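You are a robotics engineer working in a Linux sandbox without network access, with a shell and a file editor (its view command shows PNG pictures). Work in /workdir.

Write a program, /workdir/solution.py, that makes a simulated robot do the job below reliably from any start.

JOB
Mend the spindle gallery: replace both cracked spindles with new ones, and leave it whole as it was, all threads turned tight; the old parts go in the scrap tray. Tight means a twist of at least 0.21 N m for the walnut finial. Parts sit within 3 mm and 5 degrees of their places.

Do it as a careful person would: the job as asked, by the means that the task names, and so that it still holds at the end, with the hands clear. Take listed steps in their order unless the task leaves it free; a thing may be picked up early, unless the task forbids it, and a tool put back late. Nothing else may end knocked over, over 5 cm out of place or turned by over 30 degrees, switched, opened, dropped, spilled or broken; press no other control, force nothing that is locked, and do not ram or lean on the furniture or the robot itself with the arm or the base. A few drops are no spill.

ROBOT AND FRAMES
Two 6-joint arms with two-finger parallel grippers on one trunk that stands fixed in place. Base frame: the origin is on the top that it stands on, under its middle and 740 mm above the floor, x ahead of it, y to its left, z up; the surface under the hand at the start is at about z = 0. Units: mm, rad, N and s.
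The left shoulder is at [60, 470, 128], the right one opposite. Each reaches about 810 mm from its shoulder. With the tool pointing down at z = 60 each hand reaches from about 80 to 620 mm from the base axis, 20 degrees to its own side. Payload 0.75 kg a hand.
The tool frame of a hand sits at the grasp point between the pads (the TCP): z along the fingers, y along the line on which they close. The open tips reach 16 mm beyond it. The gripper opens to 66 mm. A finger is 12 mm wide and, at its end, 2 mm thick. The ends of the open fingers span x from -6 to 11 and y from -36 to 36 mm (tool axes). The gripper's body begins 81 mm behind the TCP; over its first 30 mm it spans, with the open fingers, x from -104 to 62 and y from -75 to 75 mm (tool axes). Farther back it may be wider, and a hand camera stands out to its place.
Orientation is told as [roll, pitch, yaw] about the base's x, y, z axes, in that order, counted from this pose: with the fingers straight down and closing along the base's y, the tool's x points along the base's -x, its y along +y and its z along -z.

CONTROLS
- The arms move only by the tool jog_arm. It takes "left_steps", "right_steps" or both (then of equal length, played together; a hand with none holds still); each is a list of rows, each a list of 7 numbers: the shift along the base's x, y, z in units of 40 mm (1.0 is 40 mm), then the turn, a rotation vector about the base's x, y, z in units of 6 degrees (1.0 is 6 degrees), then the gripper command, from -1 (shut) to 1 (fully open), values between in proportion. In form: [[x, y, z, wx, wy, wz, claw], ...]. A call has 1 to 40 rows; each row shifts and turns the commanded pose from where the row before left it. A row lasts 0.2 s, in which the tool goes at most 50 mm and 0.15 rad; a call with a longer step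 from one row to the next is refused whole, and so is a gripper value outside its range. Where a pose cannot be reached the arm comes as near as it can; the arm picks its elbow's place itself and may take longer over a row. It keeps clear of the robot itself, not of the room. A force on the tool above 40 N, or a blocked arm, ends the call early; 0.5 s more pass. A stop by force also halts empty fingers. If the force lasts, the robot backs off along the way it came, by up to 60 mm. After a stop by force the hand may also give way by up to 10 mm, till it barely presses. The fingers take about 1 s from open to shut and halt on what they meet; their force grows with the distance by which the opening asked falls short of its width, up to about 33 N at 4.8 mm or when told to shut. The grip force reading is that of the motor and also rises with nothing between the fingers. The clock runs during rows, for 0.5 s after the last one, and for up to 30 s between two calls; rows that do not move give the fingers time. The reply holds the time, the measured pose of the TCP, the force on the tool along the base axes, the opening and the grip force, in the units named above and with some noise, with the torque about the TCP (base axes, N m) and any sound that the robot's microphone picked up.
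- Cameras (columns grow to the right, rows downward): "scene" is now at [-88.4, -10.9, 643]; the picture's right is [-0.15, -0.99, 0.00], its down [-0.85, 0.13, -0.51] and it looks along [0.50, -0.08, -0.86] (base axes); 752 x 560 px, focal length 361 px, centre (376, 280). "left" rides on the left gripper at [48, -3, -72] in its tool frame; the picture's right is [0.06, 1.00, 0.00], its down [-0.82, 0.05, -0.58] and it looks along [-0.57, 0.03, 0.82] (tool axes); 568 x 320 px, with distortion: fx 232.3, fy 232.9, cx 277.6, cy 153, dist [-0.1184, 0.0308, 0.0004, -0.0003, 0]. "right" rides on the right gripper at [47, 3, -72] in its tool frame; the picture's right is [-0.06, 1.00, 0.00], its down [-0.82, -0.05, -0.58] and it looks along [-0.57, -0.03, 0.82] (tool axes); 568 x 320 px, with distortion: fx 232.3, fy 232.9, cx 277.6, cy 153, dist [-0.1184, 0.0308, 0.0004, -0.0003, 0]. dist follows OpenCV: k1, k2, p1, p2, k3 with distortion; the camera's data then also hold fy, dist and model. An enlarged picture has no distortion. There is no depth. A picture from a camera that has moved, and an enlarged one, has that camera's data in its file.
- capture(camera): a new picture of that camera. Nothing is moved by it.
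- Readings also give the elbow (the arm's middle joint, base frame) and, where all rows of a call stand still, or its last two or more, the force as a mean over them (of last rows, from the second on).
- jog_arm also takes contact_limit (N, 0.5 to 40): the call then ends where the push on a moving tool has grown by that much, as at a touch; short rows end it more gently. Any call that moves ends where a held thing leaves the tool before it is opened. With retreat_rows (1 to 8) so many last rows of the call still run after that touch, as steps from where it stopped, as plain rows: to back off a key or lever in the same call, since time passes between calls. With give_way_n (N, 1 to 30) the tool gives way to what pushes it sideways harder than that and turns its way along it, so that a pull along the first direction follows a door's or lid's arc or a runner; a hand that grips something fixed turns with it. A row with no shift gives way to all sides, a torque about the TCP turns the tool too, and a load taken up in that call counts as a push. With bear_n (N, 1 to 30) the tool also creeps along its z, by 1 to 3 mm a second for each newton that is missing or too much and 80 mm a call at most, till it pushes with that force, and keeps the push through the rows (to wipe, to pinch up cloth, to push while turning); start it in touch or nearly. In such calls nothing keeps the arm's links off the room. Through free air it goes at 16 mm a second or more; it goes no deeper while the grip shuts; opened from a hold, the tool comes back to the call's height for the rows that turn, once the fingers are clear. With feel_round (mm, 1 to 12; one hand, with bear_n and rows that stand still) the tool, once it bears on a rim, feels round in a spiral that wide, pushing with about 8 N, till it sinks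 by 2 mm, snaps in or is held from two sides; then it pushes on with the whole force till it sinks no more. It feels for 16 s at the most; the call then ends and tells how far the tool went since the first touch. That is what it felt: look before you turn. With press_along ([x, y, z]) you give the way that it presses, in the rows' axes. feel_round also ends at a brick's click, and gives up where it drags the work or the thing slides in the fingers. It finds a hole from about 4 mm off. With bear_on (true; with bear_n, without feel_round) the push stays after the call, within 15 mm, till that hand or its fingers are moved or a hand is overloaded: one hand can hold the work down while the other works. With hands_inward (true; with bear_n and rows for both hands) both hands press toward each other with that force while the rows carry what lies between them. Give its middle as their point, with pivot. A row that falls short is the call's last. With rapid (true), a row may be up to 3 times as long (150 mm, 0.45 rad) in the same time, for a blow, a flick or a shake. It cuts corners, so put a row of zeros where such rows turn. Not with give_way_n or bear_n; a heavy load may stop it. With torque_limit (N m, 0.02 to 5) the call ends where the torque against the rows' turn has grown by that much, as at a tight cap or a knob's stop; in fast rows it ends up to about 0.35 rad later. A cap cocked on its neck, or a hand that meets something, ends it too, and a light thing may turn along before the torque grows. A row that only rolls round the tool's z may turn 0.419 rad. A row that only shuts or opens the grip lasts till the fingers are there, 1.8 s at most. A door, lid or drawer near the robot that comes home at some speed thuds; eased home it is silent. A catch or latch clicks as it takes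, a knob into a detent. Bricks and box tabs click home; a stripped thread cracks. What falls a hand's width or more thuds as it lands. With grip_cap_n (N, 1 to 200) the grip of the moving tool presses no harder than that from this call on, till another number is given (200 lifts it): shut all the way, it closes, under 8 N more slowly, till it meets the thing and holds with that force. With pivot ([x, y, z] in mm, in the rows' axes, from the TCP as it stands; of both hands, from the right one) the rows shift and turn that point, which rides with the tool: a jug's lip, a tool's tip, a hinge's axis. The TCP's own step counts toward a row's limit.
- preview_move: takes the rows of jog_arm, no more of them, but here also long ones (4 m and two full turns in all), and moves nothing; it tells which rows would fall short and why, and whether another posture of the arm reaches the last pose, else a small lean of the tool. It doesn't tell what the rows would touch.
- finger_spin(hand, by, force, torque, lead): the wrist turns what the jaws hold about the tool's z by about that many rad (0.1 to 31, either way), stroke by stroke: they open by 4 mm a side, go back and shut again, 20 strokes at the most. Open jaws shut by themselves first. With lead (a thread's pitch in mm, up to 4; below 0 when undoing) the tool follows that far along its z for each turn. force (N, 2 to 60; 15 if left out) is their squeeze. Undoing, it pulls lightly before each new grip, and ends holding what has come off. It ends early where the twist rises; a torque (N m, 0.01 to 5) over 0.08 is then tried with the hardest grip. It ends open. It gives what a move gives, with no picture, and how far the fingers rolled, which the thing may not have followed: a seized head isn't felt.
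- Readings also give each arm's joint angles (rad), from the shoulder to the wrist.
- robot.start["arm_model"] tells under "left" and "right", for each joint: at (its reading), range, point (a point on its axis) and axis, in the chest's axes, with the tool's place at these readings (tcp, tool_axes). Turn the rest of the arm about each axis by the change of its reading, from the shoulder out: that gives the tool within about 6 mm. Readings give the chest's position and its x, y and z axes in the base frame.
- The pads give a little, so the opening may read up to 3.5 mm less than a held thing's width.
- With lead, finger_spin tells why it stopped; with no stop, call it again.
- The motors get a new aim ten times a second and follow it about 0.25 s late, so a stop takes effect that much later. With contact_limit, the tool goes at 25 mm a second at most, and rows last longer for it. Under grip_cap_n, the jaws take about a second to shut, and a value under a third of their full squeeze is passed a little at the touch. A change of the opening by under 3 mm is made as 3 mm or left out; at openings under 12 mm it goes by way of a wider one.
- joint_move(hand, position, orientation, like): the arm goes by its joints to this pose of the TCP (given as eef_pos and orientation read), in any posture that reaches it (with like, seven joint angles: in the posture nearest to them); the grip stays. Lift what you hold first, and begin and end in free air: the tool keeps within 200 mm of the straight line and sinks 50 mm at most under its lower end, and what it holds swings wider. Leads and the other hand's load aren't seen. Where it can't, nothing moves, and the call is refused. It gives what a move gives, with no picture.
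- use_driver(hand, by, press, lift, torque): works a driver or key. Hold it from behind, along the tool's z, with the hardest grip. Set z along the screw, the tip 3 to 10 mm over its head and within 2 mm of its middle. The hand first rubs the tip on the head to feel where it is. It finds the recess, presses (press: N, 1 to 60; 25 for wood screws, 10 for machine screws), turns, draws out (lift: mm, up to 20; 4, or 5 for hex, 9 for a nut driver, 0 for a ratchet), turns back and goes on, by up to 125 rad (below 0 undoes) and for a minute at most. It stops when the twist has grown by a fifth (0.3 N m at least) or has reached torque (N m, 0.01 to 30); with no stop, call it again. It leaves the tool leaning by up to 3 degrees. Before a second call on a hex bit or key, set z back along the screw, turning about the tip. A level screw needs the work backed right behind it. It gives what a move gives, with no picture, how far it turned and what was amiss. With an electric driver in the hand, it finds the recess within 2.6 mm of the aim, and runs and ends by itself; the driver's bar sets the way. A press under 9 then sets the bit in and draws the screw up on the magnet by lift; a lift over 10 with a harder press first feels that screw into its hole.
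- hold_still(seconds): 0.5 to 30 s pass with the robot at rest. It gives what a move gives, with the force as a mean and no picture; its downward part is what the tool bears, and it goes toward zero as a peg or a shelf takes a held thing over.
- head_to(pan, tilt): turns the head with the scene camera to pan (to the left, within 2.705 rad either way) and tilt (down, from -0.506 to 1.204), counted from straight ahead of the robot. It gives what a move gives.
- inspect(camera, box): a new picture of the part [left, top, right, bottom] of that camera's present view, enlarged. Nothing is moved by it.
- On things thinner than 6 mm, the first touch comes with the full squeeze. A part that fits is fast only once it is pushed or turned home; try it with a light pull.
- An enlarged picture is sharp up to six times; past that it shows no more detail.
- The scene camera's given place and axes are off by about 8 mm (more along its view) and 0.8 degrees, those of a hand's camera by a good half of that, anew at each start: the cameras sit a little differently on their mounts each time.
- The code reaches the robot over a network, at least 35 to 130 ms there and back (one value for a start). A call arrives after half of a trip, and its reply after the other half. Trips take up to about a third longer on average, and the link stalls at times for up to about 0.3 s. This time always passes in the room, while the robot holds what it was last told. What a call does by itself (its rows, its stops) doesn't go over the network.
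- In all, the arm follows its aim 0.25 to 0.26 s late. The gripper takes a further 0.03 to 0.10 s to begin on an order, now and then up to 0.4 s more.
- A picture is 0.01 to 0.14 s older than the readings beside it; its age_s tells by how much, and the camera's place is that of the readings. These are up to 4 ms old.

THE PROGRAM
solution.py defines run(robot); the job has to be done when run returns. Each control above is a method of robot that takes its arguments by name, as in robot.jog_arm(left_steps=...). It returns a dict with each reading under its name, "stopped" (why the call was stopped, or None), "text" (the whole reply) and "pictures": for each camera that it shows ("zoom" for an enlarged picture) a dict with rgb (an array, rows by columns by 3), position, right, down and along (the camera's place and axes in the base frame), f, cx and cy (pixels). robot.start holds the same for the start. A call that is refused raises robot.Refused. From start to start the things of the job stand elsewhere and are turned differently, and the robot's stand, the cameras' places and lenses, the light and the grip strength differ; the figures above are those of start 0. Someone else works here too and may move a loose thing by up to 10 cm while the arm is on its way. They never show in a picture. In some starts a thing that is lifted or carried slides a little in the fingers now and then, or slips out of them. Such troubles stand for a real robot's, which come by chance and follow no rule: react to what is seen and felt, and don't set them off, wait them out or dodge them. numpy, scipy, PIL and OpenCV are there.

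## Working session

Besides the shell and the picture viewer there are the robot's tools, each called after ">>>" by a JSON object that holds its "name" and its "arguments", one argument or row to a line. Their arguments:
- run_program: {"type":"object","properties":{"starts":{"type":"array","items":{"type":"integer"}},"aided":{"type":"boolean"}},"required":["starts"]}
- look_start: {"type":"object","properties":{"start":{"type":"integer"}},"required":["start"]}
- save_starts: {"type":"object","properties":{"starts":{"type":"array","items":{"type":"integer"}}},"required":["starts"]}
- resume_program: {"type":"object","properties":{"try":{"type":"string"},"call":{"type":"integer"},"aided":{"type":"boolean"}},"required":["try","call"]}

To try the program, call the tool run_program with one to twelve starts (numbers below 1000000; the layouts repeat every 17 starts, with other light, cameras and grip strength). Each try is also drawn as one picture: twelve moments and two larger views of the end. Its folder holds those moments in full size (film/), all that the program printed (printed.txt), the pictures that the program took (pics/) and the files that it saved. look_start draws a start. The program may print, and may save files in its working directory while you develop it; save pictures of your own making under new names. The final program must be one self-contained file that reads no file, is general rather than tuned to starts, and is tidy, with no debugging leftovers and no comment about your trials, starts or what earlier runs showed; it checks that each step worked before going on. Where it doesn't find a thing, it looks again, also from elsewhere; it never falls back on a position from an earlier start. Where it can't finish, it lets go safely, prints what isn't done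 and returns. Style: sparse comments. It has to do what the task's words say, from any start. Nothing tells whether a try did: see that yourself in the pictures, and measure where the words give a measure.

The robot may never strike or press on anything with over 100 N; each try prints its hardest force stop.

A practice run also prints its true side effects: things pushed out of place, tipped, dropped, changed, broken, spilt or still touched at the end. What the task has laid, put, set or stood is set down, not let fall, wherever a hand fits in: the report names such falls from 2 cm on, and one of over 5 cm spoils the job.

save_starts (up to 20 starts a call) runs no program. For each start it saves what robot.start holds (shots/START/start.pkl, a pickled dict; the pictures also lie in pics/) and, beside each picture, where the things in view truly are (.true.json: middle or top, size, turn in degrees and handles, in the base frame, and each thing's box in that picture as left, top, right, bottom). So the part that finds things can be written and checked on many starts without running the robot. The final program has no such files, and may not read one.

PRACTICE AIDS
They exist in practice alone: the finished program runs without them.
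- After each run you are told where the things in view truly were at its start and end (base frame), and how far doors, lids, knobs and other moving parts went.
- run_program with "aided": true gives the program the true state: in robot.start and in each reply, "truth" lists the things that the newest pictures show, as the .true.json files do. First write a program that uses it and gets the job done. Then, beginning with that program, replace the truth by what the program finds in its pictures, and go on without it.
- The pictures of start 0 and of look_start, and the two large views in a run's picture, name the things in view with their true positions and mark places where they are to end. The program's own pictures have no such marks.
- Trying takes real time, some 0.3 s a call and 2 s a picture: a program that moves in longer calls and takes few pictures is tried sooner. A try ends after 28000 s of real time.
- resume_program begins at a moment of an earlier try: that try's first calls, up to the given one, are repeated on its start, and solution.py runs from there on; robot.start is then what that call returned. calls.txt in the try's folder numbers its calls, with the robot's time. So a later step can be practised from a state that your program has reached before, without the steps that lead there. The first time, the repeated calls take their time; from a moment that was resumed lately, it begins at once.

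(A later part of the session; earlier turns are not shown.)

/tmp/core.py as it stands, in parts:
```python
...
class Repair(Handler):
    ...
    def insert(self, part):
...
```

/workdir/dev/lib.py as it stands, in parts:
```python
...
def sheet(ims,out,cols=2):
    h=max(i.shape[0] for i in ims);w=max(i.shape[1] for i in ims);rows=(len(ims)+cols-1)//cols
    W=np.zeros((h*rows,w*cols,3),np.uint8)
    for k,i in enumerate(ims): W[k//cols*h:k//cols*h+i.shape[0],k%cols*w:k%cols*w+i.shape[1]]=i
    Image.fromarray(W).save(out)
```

>>> {"name": "run_program", "arguments": {
  "starts": [1,2,4,6,7,8],
  "aided": true
}}

```text
start 1: the program ran to its end; ended at 799 s after 359 calls; force stops 0; side effects: none; picture: runs/051_start1/film.png
truly, at the start (base frame, mm): oak rail base middle [323.0, -38.0, 77.0], turned -128.0 degrees; oak spindle middle [401.0, 62.0, 78.0], turned -128.0 degrees; oak spindle middle [280.0, 292.0, 70.0], turned -99.0 degrees; oak spindle middle [349.0, -5.0, 78.0], turned -128.0 degrees; oak spindle middle [272.0, 243.0, 70.0], turned -99.0 degrees; oak spindle middle [271.0, -104.0, 78.0], turned -128.0 degrees; oak spindle middle [245.0, -137.0, 78.0], turned -128.0 degrees; oak handrail middle [323.0, -38.0, 135.0], turned -128.0 degrees; walnut finial middle [323.0, -38.0, 161.0], turned -128.0 degrees; cracked spindle middle [375.0, 29.0, 78.0], turned -128.0 degrees; cracked spindle middle [297.0, -71.0, 78.0], turned -128.0 degrees; scrap tray top [300.0, -309.0, 4.0], turned -120.0 degrees; spindle holder middle [344.0, 256.0, 11.0], turned -99.0 degrees; scrap tray middle [300.0, -309.0, 15.0], turned -120.0 degrees; leaflet middle [621.0, -6.0, 133.0], turned -88.0 degrees
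truly, at the end (base frame, mm): oak rail base middle [319.0, -42.0, 77.0], turned -128.0 degrees; oak spindle middle [396.0, 58.0, 78.0], turned -128.0 degrees; oak spindle middle [246.0, 301.0, 27.0], turned -111.0 degrees; oak spindle middle [344.0, -8.0, 78.0], turned -128.0 degrees; oak spindle middle [293.0, -75.0, 78.0], turned -148.0 degrees; oak spindle middle [267.0, -108.0, 78.0], turned -128.0 degrees; oak spindle middle [241.0, -141.0, 78.0], turned -128.0 degrees; oak handrail middle [449.0, -397.0, 9.0], turned 40.0 degrees; walnut finial middle [137.0, -218.0, 17.0], turned 60.0 degrees; cracked spindle middle [308.0, -296.0, 13.0], turned 60.0 degrees; cracked spindle middle [293.0, -324.0, 13.0], turned -119.0 degrees; scrap tray top [300.0, -309.0, 4.0], turned -120.0 degrees; walnut brace middle [333.0, 575.0, 18.0], turned -90.0 degrees; walnut brace middle [295.0, 575.0, 18.0], turned -90.0 degrees; scrap tray middle [300.0, -309.0, 15.0], turned -120.0 degrees; walnut brace middle [371.0, 575.0, 18.0], turned -90.0 degrees
DROP spindle 146 [291. -67. 230.]
TROUBLE 148 pull the left hand has lost its load
DROP spare 286 [285. 291. 237.]
TROUBLE 288 take_spare the left hand has lost its load
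TROUBLE 303 pick_up the spindle is not where it was
TROUBLE 312 pick_up the spindle is not where it was
TROUBLE 321 pick_up the spindle is not where it was
TROUBLE 330 pick_up the spindle is not where it was
TROUBLE 339 pick_up the spindle is not where it was
TROUBLE 348 pick_up the spindle is not where it was
TROUBLE 357 pick_up the spindle is not where it was
GIVING UP ['new spindles not in the gallery', 'handrail not on the gallery', 'finial not screwed tight']

start 2: the program ran to its end; ended at 819 s after 327 calls; force stops 0; side effects: cracked spindle was dropped, not set down; picture: runs/051_start2/film.png
truly, at the start (base frame, mm): oak rail base middle [260.0, 6.0, 77.0], turned -104.0 degrees; oak spindle middle [291.0, 128.0, 78.0], turned -104.0 degrees; oak spindle middle [188.0, 293.0, 70.0], turned -64.0 degrees; oak spindle middle [270.0, 47.0, 78.0], turned -104.0 degrees; oak spindle middle [209.0, 248.0, 70.0], turned -64.0 degrees; oak spindle middle [240.0, -76.0, 78.0], turned -104.0 degrees; oak spindle middle [230.0, -117.0, 78.0], turned -104.0 degrees; oak handrail middle [260.0, 6.0, 135.0], turned -104.0 degrees; walnut finial middle [260.0, 6.0, 161.0], turned -104.0 degrees; cracked spindle middle [280.0, 87.0, 78.0], turned -104.0 degrees; cracked spindle middle [250.0, -35.0, 78.0], turned -104.0 degrees; scrap tray top [202.0, -301.0, 4.0], turned -97.0 degrees; leaflet middle [538.0, -33.0, 133.0], turned -81.0 degrees; spindle holder middle [261.0, 300.0, 11.0], turned -64.0 degrees; scrap tray middle [202.0, -301.0, 15.0], turned -97.0 degrees
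truly, at the end (base frame, mm): oak rail base middle [321.0, 11.0, 77.0], turned -107.0 degrees; oak spindle middle [358.0, 132.0, 78.0], turned -106.0 degrees; oak spindle middle [188.0, 293.0, 70.0], turned -64.0 degrees; oak spindle middle [333.0, 51.0, 78.0], turned -107.0 degrees; oak spindle middle [209.0, 248.0, 70.0], turned -64.0 degrees; oak spindle middle [296.0, -69.0, 78.0], turned -107.0 degrees; oak spindle middle [284.0, -109.0, 78.0], turned -107.0 degrees; oak handrail middle [432.0, 388.0, 9.0], turned -49.0 degrees; walnut finial middle [161.0, 160.0, 17.0], turned -123.0 degrees; cracked spindle middle [237.0, 58.0, 9.0], turned -178.0 degrees; cracked spindle middle [205.0, -280.0, 13.0], turned 83.0 degrees; scrap tray top [202.0, -301.0, 4.0], turned -97.0 degrees; walnut brace middle [333.0, 575.0, 18.0], turned -90.0 degrees; walnut brace middle [295.0, 575.0, 18.0], turned -90.0 degrees; spindle holder middle [261.0, 300.0, 11.0], turned -64.0 degrees; walnut brace middle [371.0, 575.0, 18.0], turned -90.0 degrees
DROP handrail 121 [239.  61. 292.]
TROUBLE 123 put_aside the left hand has lost its load
DROP spindle 254 [238.   2. 295.]
TROUBLE 256 pass_on the left hand has lost its load
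TROUBLE 271 pick_up the spindle is not where it was
TROUBLE 280 pick_up the spindle is not where it was
TROUBLE 289 pick_up the spindle is not where it was
TROUBLE 298 pick_up the spindle is not where it was
TROUBLE 307 pick_up the spindle is not where it was
TROUBLE 316 pick_up the spindle is not where it was
TROUBLE 325 pick_up the spindle is not where it was
GIVING UP ['1 cracked spindle(s) not in the scrap tray', 'new spindles not in the gallery', 'handrail not on t

start 4: the program ran to its end; ended at 365 s after 151 calls; force stops 0; side effects: none; picture: runs/051_start4/film.png
truly, at the start (base frame, mm): oak rail base middle [196.0, 45.0, 77.0], turned -78.0 degrees; oak spindle middle [170.0, 168.0, 78.0], turned -78.0 degrees; oak spindle middle [141.0, 349.0, 70.0], turned -82.0 degrees; oak spindle middle [187.0, 86.0, 78.0], turned -78.0 degrees; oak spindle middle [147.0, 299.0, 70.0], turned -82.0 degrees; oak spindle middle [214.0, -37.0, 78.0], turned -78.0 degrees; oak spindle middle [223.0, -78.0, 78.0], turned -78.0 degrees; oak handrail middle [196.0, 45.0, 135.0], turned -78.0 degrees; walnut finial middle [196.0, 45.0, 161.0], turned -78.0 degrees; cracked spindle middle [178.0, 127.0, 78.0], turned -78.0 degrees; cracked spindle middle [205.0, 4.0, 78.0], turned -78.0 degrees; scrap tray top [157.0, -280.0, 4.0], turned -128.0 degrees; spindle holder middle [212.0, 333.0, 11.0], turned -82.0 degrees; scrap tray middle [157.0, -280.0, 15.0], turned -128.0 degrees; leaflet middle [451.0, 20.0, 133.0], turned -86.0 degrees; walnut brace middle [283.0, 575.0, 18.0], turned -90.0 degrees
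truly, at the end (base frame, mm): oak rail base middle [196.0, 46.0, 77.0], turned -78.0 degrees; oak spindle middle [169.0, 169.0, 78.0], turned -78.0 degrees; oak spindle middle [141.0, 349.0, 70.0], turned -82.0 degrees; oak spindle middle [187.0, 87.0, 78.0], turned -78.0 degrees; oak spindle middle [147.0, 299.0, 70.0], turned -82.0 degrees; oak spindle middle [214.0, -36.0, 78.0], turned -78.0 degrees; oak spindle middle [223.0, -77.0, 78.0], turned -78.0 degrees; oak handrail middle [196.0, 46.0, 135.0], turned -78.0 degrees; walnut finial middle [462.0, -357.0, 17.0], turned 172.0 degrees; cracked spindle middle [178.0, 128.0, 78.0], turned -77.0 degrees; cracked spindle middle [205.0, 5.0, 78.0], turned -78.0 degrees; scrap tray top [157.0, -280.0, 4.0], turned -128.0 degrees; walnut brace middle [321.0, 575.0, 18.0], turned -90.0 degrees; walnut brace middle [283.0, 575.0, 18.0], turned -90.0 degrees; spindle holder middle [212.0, 333.0, 11.0], turned -82.0 degrees; walnut brace middle [245.0, 575.0, 18.0], turned -90.0 degrees
DROP finial 90 [187.  79. 256.]
TROUBLE 92 set_finial_aside the left hand has lost its load
TROUBLE 111 set_finial_aside the right hand has no room or no reach there
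TROUBLE 117 set_finial_aside the right hand has no room or no reach there
TROUBLE 120 set_finial_aside the right hand has no room or no reach there
TROUBLE 123 set_finial_aside the right hand has no room or no reach there
TROUBLE 126 set_finial_aside the right hand has no room or no reach there
TROUBLE 129 set_finial_aside the right hand has no room or no reach there
TROUBLE 132 set_finial_aside the right hand has no room or no reach there
TROUBLE 135 set_finial_aside the right hand has no room or no reach there
GIVING UP ['2 cracked spindle(s) not in the scrap tray', 'new spindles not in the gallery', 'finial not screwe

start 6: the program ran to its end; ended at 925 s after 382 calls; force stops 8, the hardest at 42 N; side effects: none; picture: runs/051_start6/film.png
truly, at the start (base frame, mm): oak rail base middle [241.0, -19.0, 77.0], turned -57.0 degrees; oak spindle middle [172.0, 87.0, 78.0], turned -57.0 degrees; oak spindle middle [164.0, 265.0, 70.0], turned -67.0 degrees; oak spindle middle [218.0, 16.0, 78.0], turned -57.0 degrees; oak spindle middle [184.0, 219.0, 70.0], turned -67.0 degrees; oak spindle middle [287.0, -89.0, 78.0], turned -57.0 degrees; oak spindle middle [311.0, -124.0, 78.0], turned -57.0 degrees; oak handrail middle [241.0, -19.0, 135.0], turned -57.0 degrees; walnut finial middle [241.0, -19.0, 161.0], turned -57.0 degrees; cracked spindle middle [195.0, 51.0, 78.0], turned -57.0 degrees; cracked spindle middle [264.0, -54.0, 78.0], turned -57.0 degrees; scrap tray top [215.0, -306.0, 4.0], turned -79.0 degrees; spindle holder middle [237.0, 270.0, 11.0], turned -67.0 degrees; leaflet middle [575.0, 121.0, 133.0], turned -102.0 degrees; scrap tray middle [215.0, -306.0, 15.0], turned -79.0 degrees
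truly, at the end (base frame, mm): oak rail base middle [234.0, -28.0, 77.0], turned -54.0 degrees; oak spindle middle [160.0, 74.0, 78.0], turned -54.0 degrees; oak spindle middle [164.0, 266.0, 70.0], turned -67.0 degrees; oak spindle middle [210.0, 6.0, 78.0], turned -54.0 degrees; oak spindle middle [131.0, 203.0, 21.0], turned -69.0 degrees; oak spindle middle [283.0, -96.0, 78.0], turned -54.0 degrees; oak spindle middle [308.0, -130.0, 78.0], turned -54.0 degrees; oak handrail middle [410.0, -362.0, 9.0], turned -90.0 degrees; walnut finial middle [164.0, -150.0, 17.0], turned 178.0 degrees; cracked spindle middle [218.0, -321.0, 13.0], turned -78.0 degrees; cracked spindle middle [209.0, -279.0, 13.0], turned 102.0 degrees; scrap tray top [215.0, -306.0, 4.0], turned -79.0 degrees; walnut brace middle [333.0, 575.0, 18.0], turned -90.0 degrees; walnut brace middle [295.0, 575.0, 18.0], turned -90.0 degrees; walnut brace middle [371.0, 575.0, 18.0], turned -90.0 degrees; walnut brace middle [257.0, 575.0, 18.0], turned -90.0 degrees
DROP spare 219 [183. 219. 203.]
TROUBLE 221 take_spare the left hand has lost its load
TROUBLE 242 pick_up the left hand was stopped: stopped in row 5 (left hand): the force on the tool passed its 
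TROUBLE 261 pick_up the left hand was stopped: stopped in row 5 (left hand): the force on the tool passed its 
TROUBLE 281 pick_up the left hand was stopped: stopped in row 4 (left hand): the force on the tool passed its 
TROUBLE 300 pick_up the left hand was stopped: stopped in row 5 (left hand): the force on the tool passed its 
TROUBLE 319 pick_up the left hand was stopped: stopped in row 5 (left hand): the force on the tool passed its 
TROUBLE 338 pick_up the left hand was stopped: stopped in row 5 (left hand): the force on the tool passed its 
TROUBLE 358 pick_up the left hand was stopped: stopped in row 4 (left hand): the force on the tool passed its 
TROUBLE 377 pick_up the left hand was stopped: stopped in row 5 (left hand): the force on the tool passed its 
GIVING UP ['new spindles not in the gallery', 'handrail not on the gallery', 'finial not screwed tight']

start 7: the program ran to its end; ended at 834 s after 340 calls; force stops 0; side effects: none; picture: runs/051_start7/film.png
truly, at the start (base frame, mm): oak rail base middle [375.0, 41.0, 77.0], turned -120.0 degrees; oak spindle middle [437.0, 150.0, 78.0], turned -120.0 degrees; oak spindle middle [197.0, 309.0, 70.0], turned -54.0 degrees; oak spindle middle [396.0, 77.0, 78.0], turned -120.0 degrees; oak spindle middle [227.0, 269.0, 70.0], turned -54.0 degrees; oak spindle middle [333.0, -32.0, 78.0], turned -120.0 degrees; oak spindle middle [313.0, -69.0, 78.0], turned -120.0 degrees; oak handrail middle [375.0, 41.0, 135.0], turned -120.0 degrees; walnut finial middle [375.0, 41.0, 161.0], turned -120.0 degrees; cracked spindle middle [416.0, 114.0, 78.0], turned -120.0 degrees; cracked spindle middle [354.0, 4.0, 78.0], turned -120.0 degrees; scrap tray top [291.0, -245.0,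 4.0], turned 53.0 degrees; spindle holder middle [268.0, 330.0, 11.0], turned -54.0 degrees; scrap tray middle [291.0, -245.0, 15.0], turned 53.0 degrees; leaflet middle [617.0, 8.0, 133.0], turned -87.0 degrees
truly, at the end (base frame, mm): oak rail base middle [357.0, 52.0, 77.0], turned -119.0 degrees; oak spindle middle [418.0, 162.0, 78.0], turned -119.0 degrees; oak spindle middle [197.0, 309.0, 70.0], turned -54.0 degrees; oak spindle middle [377.0, 89.0, 78.0], turned -119.0 degrees; oak spindle middle [227.0, 269.0, 70.0], turned -54.0 degrees; oak spindle middle [315.0, -21.0, 78.0], turned -119.0 degrees; oak spindle middle [295.0, -57.0, 78.0], turned -119.0 degrees; oak handrail middle [207.0, 88.0, 9.0], turned 60.0 degrees; walnut finial middle [156.0, 177.0, 17.0], turned 129.0 degrees; cracked spindle middle [398.0, 125.0, 78.0], turned -119.0 degrees; cracked spindle middle [478.0, 339.0, 9.0], turned -90.0 degrees; scrap tray top [291.0, -245.0, 4.0], turned 53.0 degrees; spindle holder middle [268.0, 330.0, 11.0], turned -54.0 degrees; walnut brace middle [333.0, 575.0, 18.0], turned -90.0 degrees; walnut brace middle [295.0, 575.0, 18.0], turned -90.0 degrees; walnut brace middle [371.0, 575.0, 18.0], turned -90.0 degrees
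DROP handrail 148 [356.  54. 216.]
TROUBLE 150 put_aside the left hand has lost its load
DROP spindle 206 [318.  52. 303.]
TROUBLE 208 pass_on the left hand has lost its load
TROUBLE 235 pass_on the spindle is not where it was
TROUBLE 249 pass_on the spindle is not where it was
TROUBLE 263 pass_on the spindle is not where it was
TROUBLE 277 pass_on the spindle is not where it was
TROUBLE 291 pass_on the spindle is not where it was
TROUBLE 305 pass_on the spindle is not where it was
TROUBLE 319 pass_on the spindle is not where it was
GIVING UP ['2 cracked spindle(s) not in the scrap tray', 'new spindles not in the gallery', 'handrail not on t

start 8: the program ran to its end; ended at 1176 s after 525 calls; force stops 0; side effects: none; picture: runs/051_start8/film.png
truly, at the start (base frame, mm): oak rail base middle [305.0, 18.0, 77.0], turned -107.0 degrees; oak spindle middle [343.0, 138.0, 78.0], turned -107.0 degrees; oak spindle middle [337.0, 361.0, 70.0], turned -122.0 degrees; oak spindle middle [318.0, 58.0, 78.0], turned -107.0 degrees; oak spindle middle [311.0, 318.0, 70.0], turned -122.0 degrees; oak spindle middle [280.0, -62.0, 78.0], turned -107.0 degrees; oak spindle middle [268.0, -102.0, 78.0], turned -107.0 degrees; oak handrail middle [305.0, 18.0, 135.0], turned -107.0 degrees; walnut finial middle [305.0, 18.0, 161.0], turned -107.0 degrees; cracked spindle middle [330.0, 98.0, 78.0], turned -107.0 degrees; cracked spindle middle [293.0, -22.0, 78.0], turned -107.0 degrees; scrap tray top [317.0, -309.0, 4.0], turned -116.0 degrees; spindle holder middle [382.0, 303.0, 11.0], turned -122.0 degrees; scrap tray middle [317.0, -309.0, 15.0], turned -116.0 degrees; leaflet middle [626.0, -54.0, 133.0], turned -89.0 degrees
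truly, at the end (base frame, mm): oak rail base middle [304.0, 20.0, 77.0], turned -109.0 degrees; oak spindle middle [345.0, 139.0, 78.0], turned -109.0 degrees; oak spindle middle [291.0, -20.0, 78.0], turned -171.0 degrees; oak spindle middle [318.0, 59.0, 78.0], turned -109.0 degrees; oak spindle middle [331.0, 99.0, 78.0], turned -162.0 degrees; oak spindle middle [277.0, -60.0, 78.0], turned -109.0 degrees; oak spindle middle [263.0, -100.0, 78.0], turned -109.0 degrees; oak handrail middle [304.0, 20.0, 135.0], turned -109.0 degrees; walnut finial middle [304.0, 20.0, 161.0], turned 164.0 degrees; cracked spindle middle [326.0, -292.0, 13.0], turned 65.0 degrees; cracked spindle middle [306.0, -331.0, 13.0], turned 64.0 degrees; scrap tray top [317.0, -309.0, 4.0], turned -116.0 degrees; walnut brace middle [333.0, 575.0, 18.0], turned -90.0 degrees; walnut brace middle [295.0, 575.0, 18.0], turned -90.0 degrees; scrap tray middle [317.0, -309.0, 15.0], turned -116.0 degrees; walnut brace middle [371.0, 575.0, 18.0], turned -90.0 degrees
DROP spindle 159 [284. -13. 188.]
TROUBLE 161 pull the left hand has lost its load
DROP spindle 218 [327. 100. 242.]
TROUBLE 220 pull the left hand has lost its load
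DROP spare 310 [313. 314. 202.]
TROUBLE 312 take_spare the left hand has lost its load
```

```bash
cd /workdir/runs && f(){ awk "/TROUBLE $2 /{p=1} /TROUBLE $3 /{print;exit} p" $1/log.txt | grep -E "^ +(fit|agree|pick|miss|examined|located|TRUE|meet|spot|#)|STEP|TROUBLE" | tail -$4 | cut -c1-170; }; f 051_start1 288 303 9; echo; f 051_start2 256 271 12; echo; f 051_start6 221 242 14; echo; f 051_start7 208 235 14; echo; f 051_start4 92 111 8
```

```text
    TRUE oak spindle [241.0, -141.0, 78.0] -128.0 0
    TRUE cracked spindle [308.0, -296.0, 13.0] 60.0 90
    TRUE cracked spindle [293.0, -324.0, 13.0] -119.0 90
    TRUE spindle holder [344.0, 257.0, 11.0] -99.0 0
STEP pick_up 300
   pick left spindle [ -7.5   0.  104. ] [ 1.  0. -0.] lean 23
  fit 112 ['left '] spindle 15/0.60 z 0.8
  fit 113 ['left '] spindle 12/0.34 z 2.0
TROUBLE 303 pick_up the spindle is not where it was

    TRUE oak spindle [333.0, 51.0, 78.0] -107.0 0
    TRUE oak spindle [209.0, 248.0, 70.0] -64.0 0
    TRUE oak spindle [296.0, -69.0, 78.0] -107.0 0
    TRUE oak spindle [284.0, -109.0, 78.0] -107.0 0
    TRUE cracked spindle [237.0, 58.0, 9.0] -178.0 90
    TRUE cracked spindle [205.0, -280.0, 13.0] 83.0 90
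    TRUE spindle holder [261.0, 300.0, 11.0] -64.0 0
STEP pick_up 267
   pick right spindle [-7.39  1.98 99.51] [ 0.81 -0.22  0.54] lean 36
  fit 167 ['right'] spindle 2/0.33 z 0.0
  fit 168 ['right'] spindle 0/0.00 z 0.2
TROUBLE 271 pick_up the spindle is not where it was

    TRUE oak spindle [308.0, -130.0, 78.0] -54.0 0
    TRUE cracked spindle [218.0, -321.0, 13.0] -78.0 90
    TRUE cracked spindle [209.0, -279.0, 13.0] 102.0 90
    TRUE spindle holder [237.0, 270.0, 11.0] -67.0 0
STEP pick_up 233
   pick left spindle [-7.39 -1.98 16.49] [ 0.81  0.22 -0.54] lean 24
  fit 81 ['left '] spindle 43/0.91 z 0.4
   agree spin 43/0.91
  fit 82 ['left '] spindle 68/0.94 z 0.4
   agree spin 68/0.94
  fit 83 ['left '] spindle 100/0.97 z 0.5
   agree spin 100/0.97
 #242 jog_arm {} [ 92.7 185.5  17.3] F[1.1 0.  8.4] M[-0.22 -0.2   0.11] w34.6 g0 t561 | stopped in row 5 (left hand): the force on the tool passed its limit at 42 N (the
TROUBLE 242 pick_up the left hand was stopped: stopped in row 5 (left hand): the force on the tool passed its limit at 42 N (the readings are from after the stop); the co

  fit 118 ['left '] spindle 106/0.96 z 0.4
   agree spin 106/0.96
  fit 119 ['left '] spindle 140/0.95 z 0.5
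   agree spin 140/0.95
  fit 120 ['left '] spindle 128/0.96 z 0.6
   agree spin 128/0.96
   miss [0.09 0.47 0.9 ] [0.09 0.47 0.9 ]
STEP pass_on 228
   meet [229.54 -46.9  203.97] [ 0.16 -0.89 -0.42] [ 0.16  0.89 -0.42] [ 5.3  5.3 12. ] [-0.71 -0.71  0.  ]
  fit 121 ['left ', 'scenez'] spindle 284/0.97 z 0.8
   agree spin 284/0.97 spin 284/0.97
  fit 122 ['right'] spindle 12/1.00 z 1.0
  fit 123 ['right'] spindle 12/1.00 z 0.7
TROUBLE 235 pass_on the spindle is not where it was

   agree fini 38/1.00
  fit 78 ['right'] finial 71/0.91 z 0.5
   agree fini 71/0.91
  fit 79 ['right'] finial 89/0.80 z 0.6
   agree fini 89/0.80
   miss [-0.15  0.65  1.61] [0.1  0.05 0.51]
STEP set_finial_aside 111
TROUBLE 111 set_finial_aside the right hand has no room or no reach there
```

```bash
cd /workdir/runs && python3 -c "
import sys; sys.path.insert(0,'/workdir/dev')
from lib import *
fs=['051_start1/fit112_0.jpg','051_start2/fit167_0.jpg','051_start6/fit083_0.jpg','051_start7/fit122_0.jpg']
sheet([cv2.resize(np.array(Image.open(f)),None,fx=.8,fy=.8,interpolation=cv2.INTER_AREA) for f in fs],'/tmp/a.png')"; grep -A3 "^ #242" 051_start6/log.txt | cut -c1-420 | head -3; grep -m1 -A12 "TROUBLE 242" 051_start6/log.txt | grep "in " | cut -c1-90; grep "examined" 051_start6/log.txt | head -2;  grep -E "TRUE oak spindle \[1[0-5]" 051_start6/log.txt | head -3
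```

```text
 #242 jog_arm {} [ 92.7 185.5  17.3] F[1.1 0.  8.4] M[-0.22 -0.2   0.11] w34.6 g0 t561 | stopped in row 5 (left hand): the force on the tool passed its limit at 42 N (the readings are from after the stop); the commanded pose is now the measured one | []
pick_up: the left hand was stopped: stopped in row 5 (left hand): the force on the tool passed its limit at 42 N (the readings are from after the stop); the commanded pose is now the measured one
TROUBLE 242 pick_up the left hand was stopped: stopped in row 5 (left hand): the force on the tool passed its limit at 42 N (the readings are from after the stop); the commanded pose is now the measured one
TROUBLE 242 pick_up the left hand was stopped: stopped in row 5 (left hand): the force on 
  File "solution.py", line 2261, in work
  File "solution.py", line 2159, in pick_up
  File "solution.py", line 1493, in take
  File "solution.py", line 1483, in reach_for
   examined spindle True [132.14 202.71  20.75] [0.92 0.31 0.26] [ 0.24  0.12 -0.96]
    TRUE oak spindle [131.0, 203.0, 21.0] -69.0 105
```

View /tmp/a.png

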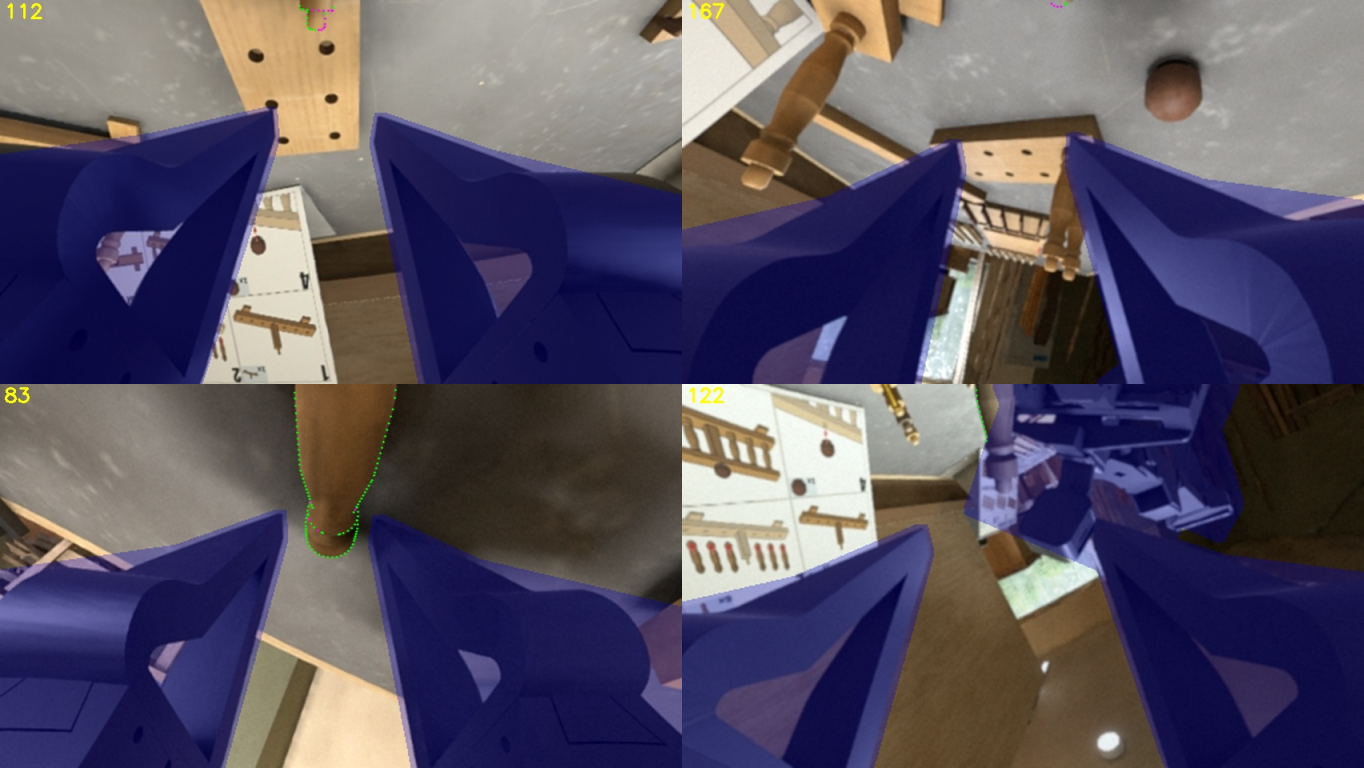

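```bash
cd /workdir; wc -l src/*.py; cat src/a_geom.py src/a2_parts.py
```

```text
    78 src/a2_parts.py
   249 src/a_geom.py
   422 src/b_vision.py
   280 src/c_arm.py
   184 src/d2_seek.py
   219 src/d_find.py
   194 src/e_hand.py
   649 src/f_job.py
  2275 total
"""Mend the spindle gallery: swap both cracked spindles, refit the handrail, tighten the finial."""
import contextlib
import copy
import functools
import itertools

import cv2
import numpy as np
from scipy.spatial.distance import cdist
from scipy.spatial.transform import Rotation

DEG = np.pi / 180
UP = np.array([0.0, 0.0, 1.0])


class Trouble(Exception):
    """A step could not be done."""


class OutOfReach(Trouble):
    """A hand has no pose from which to do a step."""


# ---------------------------------------------------------------- poses

def turn(v):
    return cv2.Rodrigues(np.asarray(v, float))[0]


def rotvec(R):
    return Rotation.from_matrix(R).as_rotvec()


def pose(p=(0, 0, 0), R=None, yaw=0.0):
    T = np.eye(4)
    T[:3, :3] = turn(UP * yaw) if R is None else R
    T[:3, 3] = p
    return T


def inv(T):
    return pose(-T[:3, :3].T @ T[:3, 3], T[:3, :3].T)


def apply(T, p):
    return np.asarray(p, float) @ T[:3, :3].T + T[:3, 3]


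def shifted(T, d):
    return pose(T[:3, 3] + d, T[:3, :3])


def about(p, v):
    """The motion that turns by the rotation vector v about the point p."""
    return pose(p, turn(v)) @ pose(-np.asarray(p, float))


def yaw_of(T):
    return np.arctan2(T[1, 0], T[0, 0])


def tilt_of(T):
    return np.arccos(np.clip(T[2, 2], -1, 1))


def lean_of(T):
    """How far a tool's z is from pointing straight down."""
    return np.pi - tilt_of(T)


def wrap(a, period=2 * np.pi):
    return (a + period / 2) % period - period / 2


def unit(v):
    return v / (np.linalg.norm(v, axis=-1, keepdims=True) + 1e-12)


def heading(a):
    return np.array([np.cos(a), np.sin(a), 0.0])


def ramp(x, low, high):
    return np.clip((x - low) / (high - low), 0, 1)


def grid(*axes):
    return np.stack(np.meshgrid(*axes, indexing="ij"), -1).reshape(-1, len(axes))


def turns(first=0.0, step=15):
    """All yaws, the nearest to the first one first."""
    return [first + a * DEG for a in sorted(range(-180, 180, step), key=abs)]


def tool_yaw(T):
    return np.arctan2(-T[0, 1], T[1, 1])


def tool_pose(p, yaw, lean=0.0):
    """Fingers down; a positive lean swings the tips away from the camera's side."""
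    return pose(p, turn(UP * yaw) @ turn([0, -lean, 0]) @ np.diag([-1.0, 1, -1]))


# ---------------------------------------------------------------- shapes

class Box:
    def __init__(self, centre, size, foot_edges=True):
        self.c, self.h, self.foot_edges = np.array(centre, float), np.array(size, float) / 2, foot_edges

    def edges(self, eye, step):
        """Points, tangents and outward directions of the edges that face the eye."""
        out = []
        e = eye - self.c
        for k, i, j in ((0, 1, 2), (1, 0, 2), (2, 0, 1)):
            n = max(2, int(2 * self.h[k] / step))
            for si in (-1, 1):
                for sj in (-1, 1):
                    front = si * e[i] > self.h[i], sj * e[j] > self.h[j]
                    if not any(front) or (j == 2 and sj < 0 and not self.foot_edges):
                        continue
                    P, D, N = np.zeros((3, n, 3))
                    P[:, k] = ((np.arange(n) + 0.5) / n * 2 - 1) * (self.h[k] - 1)
                    P[:, i], P[:, j], D[:, k] = si * self.h[i], sj * self.h[j], 1
                    if not all(front):
                        N[:, i], N[:, j] = si, sj
                    out.append((P + self.c, D, N))
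        return out

    def hides(self, P, eye):
        d = eye - P
        d = np.where(np.abs(d) < 1e-9, 1e-9, d)
        a, b = (self.c - self.h + 0.1 - P) / d, (self.c + self.h - 0.1 - P) / d
        return np.maximum(np.minimum(a, b).max(1), 0) < np.minimum(np.maximum(a, b).min(1), 1)

    def distance(self, P):
        d = np.abs(P - self.c) - self.h
        return np.linalg.norm(np.maximum(d, 0), axis=-1) + np.minimum(d.max(-1), 0)

    def points(self):
        return self.c + self.h * grid(np.linspace(-1, 1, 21), (-1, 1), (-1, 1))


class Turned:
    """A solid of revolution about z; the profile is (radius, height), rising."""

    def __init__(self, profile, at=(0, 0, 0)):
        self.rz, self.c = np.array(profile, float), np.array(at, float)

    def edges(self, eye, step):
        e = eye - self.c
        rho, phi = np.hypot(e[0], e[1]), np.arctan2(e[1], e[0])
        rz = np.vstack([[0, self.rz[0, 1]], self.rz, [0, self.rz[-1, 1]]])
        seg = np.diff(rz, axis=0)
        nrm = unit(np.c_[seg[:, 1], -seg[:, 0]])
        out = []
        for k in range(1, len(seg)):
            r, z = rz[k]
            a, b = nrm[k - 1], nrm[k]
            th = np.linspace(0, 2 * np.pi, max(12, int(2 * np.pi * r / step * 1.5)), endpoint=False)
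            fa, fb = (m[0] * (rho * np.cos(th - phi) - r) + m[1] * (e[2] - z) > 0 for m in (a, b))
            convex = a[0] * b[1] - a[1] * b[0] > 0
            rim = (fa != fb) & convex
            keep = rim | (fa & fb & convex & (a @ b < 0.5))
            c, s, m = np.cos(th[keep]), np.sin(th[keep]), unit(a + b)
            out.append((np.c_[r * c, r * s, z + 0 * c] + self.c, np.c_[-s, c, 0 * c],
                        np.c_[m[0] * c, m[0] * s, m[1] + 0 * c] * rim[keep, None]))
            if k < len(seg) - 1 and b[0] * rho > 1e-6:
                cos = (b[0] * r - b[1] * (e[2] - z)) / (b[0] * rho)
                n = int(np.hypot(*seg[k]) / step * 1.5 + 0.5)
                if abs(cos) < 1 and n:
                    q = rz[k] + np.outer((np.arange(n) + 0.5) / n, seg[k])
                    for t in (phi + np.arccos(cos), phi - np.arccos(cos)):
                        M = np.array([heading(t), UP])
                        out.append((q @ M + self.c, np.tile(unit(seg[k]) @ M, (n, 1)), np.tile(b @ M, (n, 1))))
        return out

    def hides(self, P, eye):
        p, d = P - self.c, eye - P
        (z0, z1), big = self.rz[[0, -1], 1], self.rz[:, 0].max()
        a, b = (d[:, :2] ** 2).sum(1) + 1e-9, (p[:, :2] * d[:, :2]).sum(1)
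        disc = b * b - a * ((p[:, :2] ** 2).sum(1) - big ** 2)
        root = np.sqrt(np.maximum(disc, 0))
        dz = np.where(np.abs(d[:, 2]) < 1e-9, 1e-9, d[:, 2])
        ta, tb = (z0 + 0.1 - p[:, 2]) / dz, (z1 - 0.1 - p[:, 2]) / dz
        lo = np.maximum.reduce([(-b - root) / a, np.minimum(ta, tb), 0 * a])
        hi = np.minimum.reduce([(-b + root) / a, np.maximum(ta, tb), 0 * a + 1])
        hit = (disc > 0) & (lo < hi)
        t = lo[hit, None] + (hi - lo)[hit, None] * np.linspace(0, 1, 40)
        q = p[hit, None] + t[..., None] * d[hit, None]
        hit[hit] = (np.hypot(q[..., 0], q[..., 1]) < np.interp(q[..., 2], self.rz[:, 1], self.rz[:, 0]) - 0.2).any(1)
        return hit

    def distance(self, P):
        p = P - self.c
        z = np.clip(p[..., 2:] + [-25, -12, -5, 0, 5, 12, 25], self.rz[0, 1], self.rz[-1, 1])
        out = np.hypot(p[..., :1], p[..., 1:2]) - np.interp(z, self.rz[:, 1], self.rz[:, 0])
        return np.hypot(np.maximum(out, 0), p[..., 2:] - z).min(-1)

    def points(self):
        return self.c + [r * heading(a) + z * UP for r, z in self.rz for a in np.arange(8) * np.pi / 4]


class Mark:
    """Edges without a body."""

    def hides(self, P, eye):
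        return np.zeros(len(P), bool)

    def distance(self, P):
        return np.full(P.shape[:-1], np.inf)


class Bulk(Box):
    """A body to keep clear of, without edges."""

    hides = Mark.hides

    def edges(self, eye, step):
        return []


class Hole(Mark):
    """The mouth of a hole in a face that looks up (1) or down (-1)."""

    def __init__(self, radius, at, facing=1):
        self.r, self.c, self.facing = radius, np.array(at, float), facing

    def edges(self, eye, step):
        if (eye[2] - self.c[2]) * self.facing <= 0:
            return []
        th = np.linspace(0, 2 * np.pi, max(12, int(9 * self.r / step)), endpoint=False)
        c, s = np.cos(th), np.sin(th)
        return [(np.c_[c, s, 0 * c] * self.r + self.c, np.c_[-s, c, 0 * c], np.zeros((len(c), 3)))]


class Wire(Mark):
    """A line of corners that is always in sight."""

    def __init__(self, corners):
        self.corners = np.array(corners, float)
        self.c = self.corners.mean(0)

    def edges(self, eye, step):
        out = []
        for a, b in zip(self.corners, self.corners[1:]):
            n = max(1, int(2 * np.linalg.norm(b - a) / step))
            out.append((a + np.outer((np.arange(n) + 0.5) / n, b - a), np.tile(unit(b - a), (n, 1)), np.zeros((n, 3))))
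        return out


# ---------------------------------------------------------------- the parts (mm)

SLOTS = (-126.0, -84.0, -42.0, 42.0, 84.0, 126.0)
BASE_TOP, RAIL_SEAT, RAIL_TOP, STUD_TOP, HOLDER_TOP = 30.0, 126.0, 144.0, 154.0, 22.0
TENON, SPINDLE_LENGTH = 10.0, 116.0
HOLDER_SLOTS = [(x, y) for x in (-69.0, -23.0, 23.0, 69.0) for y in (-25.0, 25.0)]

BASE = [Box((0, 0, 19), (300, 44, 22), False), Box((-112, 0, 4), (28, 96, 8), False),
        Box((112, 0, 4), (28, 96, 8), False), Box((0, 0, 78), (21, 21, 96), False),
        Turned([(4, RAIL_SEAT), (4, STUD_TOP - 2), (3, STUD_TOP)])] + [Hole(5.5, (x, 0, BASE_TOP)) for x in SLOTS]
RAIL = [Box((0, 0, 9), (300, 32, 18)), Hole(4.5, (0, 0, 18)), Hole(4.5, (0, 0, 0), -1)]
RAIL += [Hole(5.5, (x, 0, 0), -1) for x in SLOTS]
HALF_SPINDLE = [(3.6, 0), (5, 1.6), (5, 10), (9, 10.01), (9, 19), (6.5, 22.5), (8.2, 26), (6.6, 30.5), (9.5, 48)]
SPINDLE = [Turned(HALF_SPINDLE + [(r, SPINDLE_LENGTH - z) for r, z in HALF_SPINDLE[::-1]])]
FINIAL = [Turned([(12, 0), (12, 3.5), (16.5, 8.5), (16.5, 22.5), (12.3, 30), (5, 33.5)])]
HOLDER = [Box((0, 0, 11), (184, 96, 22), False)] + [Hole(5.5, (x, y, HOLDER_TOP)) for x, y in HOLDER_SLOTS]
TRAY = [Wire([(x, -85, 30), (x, 85, 30)]) for x in (-65, 65)] + [Wire([(-55, y, 30), (55, y, 30)]) for y in (-95, 95)]
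TRAY += [Bulk((x, 0, 15), (5, 190, 30)) for x in (-62.5, 62.5)] + [Bulk((0, y, 15), (130, 5, 30)) for y in (-92.5, 92.5)]
LEAFLET_FACE = [(-210, -91, 0), (210, -91, 0), (210, 57, 265), (-210, 57, 265)]
LEAFLET = [Wire(LEAFLET_FACE + LEAFLET_FACE[:1])]
LEAFLET += [Bulk((0, 2.5 + 7.4 * k, 13.25 * (k + 1)), (420, 187 - 14.8 * k, 26.5 * (k + 1))) for k in range(10)]
STAND = [Turned([(58, 0), (58, 50), (36, 80)]), Turned([(36, 0), (36, 660)])]
STAND += [Turned([(r, 0), (r, top)], (60, y, 0)) for y in (-470, 470) for r, top in ((135, 15), (90, 170))]


def rectangle(length, width, z):
    return [(-length / 2, -width / 2, z), (length / 2, -width / 2, z), (length / 2, width / 2, z), (-length / 2, width / 2, z)]


def surface(part):
    """Points on a part, in its own frame."""
    return part.shapes[0].points()


def middle(part):
    return UP * {"handrail": 9.0, "spindle": 58.0, "finial": 16.5}[part.name]


def rolled(part, angle):
    """A part's own frame, rolled about the x axis through its middle."""
    return about(middle(part), [angle, 0, 0])


def on_bench(part, T):
    """T shifted so that the part's middle lies over the origin and its lowest point at z = 0."""
    return shifted(T, -apply(T, middle(part)) * [1, 1, 0] - UP * apply(T, surface(part))[:, 2].min())


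def radius(thing):
    """A sphere of this size about the thing's origin holds it."""
    return {"spindle": 120, "finial": 40, "leaflet": 360}.get(thing.name, 180)


def finger_corners(width, side, length=25.0):
    """Outline of a fingertip as its own hand's camera sees it, in the tool frame."""
    y = width / 2 - 0.05
    return np.array([(8.05 + 0.2 * length, y + 1.55 + 0.457 * length, 16 - length), (8.05, y + 1.55, 16), (8.05, y, 16),
                     (-2.05, y, 16), (-2.05 - 0.358 * length, y + 0.1 * length, 16 - length)]) * [1, side, 1]


def frustum(near, far, count):
    """Points that fill the space between two rectangles, each given as x0, x1, y0, y1, z."""
    a, b, c = grid(*(np.linspace(0, 1, n) for n in count)).T
    x0, x1, y0, y1, z = (np.outer(1 - c, near) + np.outer(c, far)).T
    return np.c_[x0 + a * (x1 - x0), y0 + b * (y1 - y0), z]


@functools.lru_cache(None)
def hand_parts(width):
    """Point clouds in the tool frame: two fingertips, their roots, the body, the camera and the wrist."""
    y = width / 2
    tip, knuckle, root = (-6, 9, y, y + 2, 16), (-16, 16, y, y + 20, -22), (-34, 28, y, y + 42, -81)
    parts = [frustum(a, b, (4, 2, 6)) * [1, s, 1] for a, b in ((tip, knuckle), (knuckle, root)) for s in (1, -1)]
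    return parts + [frustum((-104, 62, -75, 75, -81), (-104, 62, -75, 75, -130), (9, 8, 2)),
                    frustum((35, 70, -24, 24, -58), (35, 85, -24, 24, -110), (3, 3, 2)),
                    frustum((-45, 45, -45, 45, -130), (-45, 45, -45, 45, -240), (3, 3, 4))]
```

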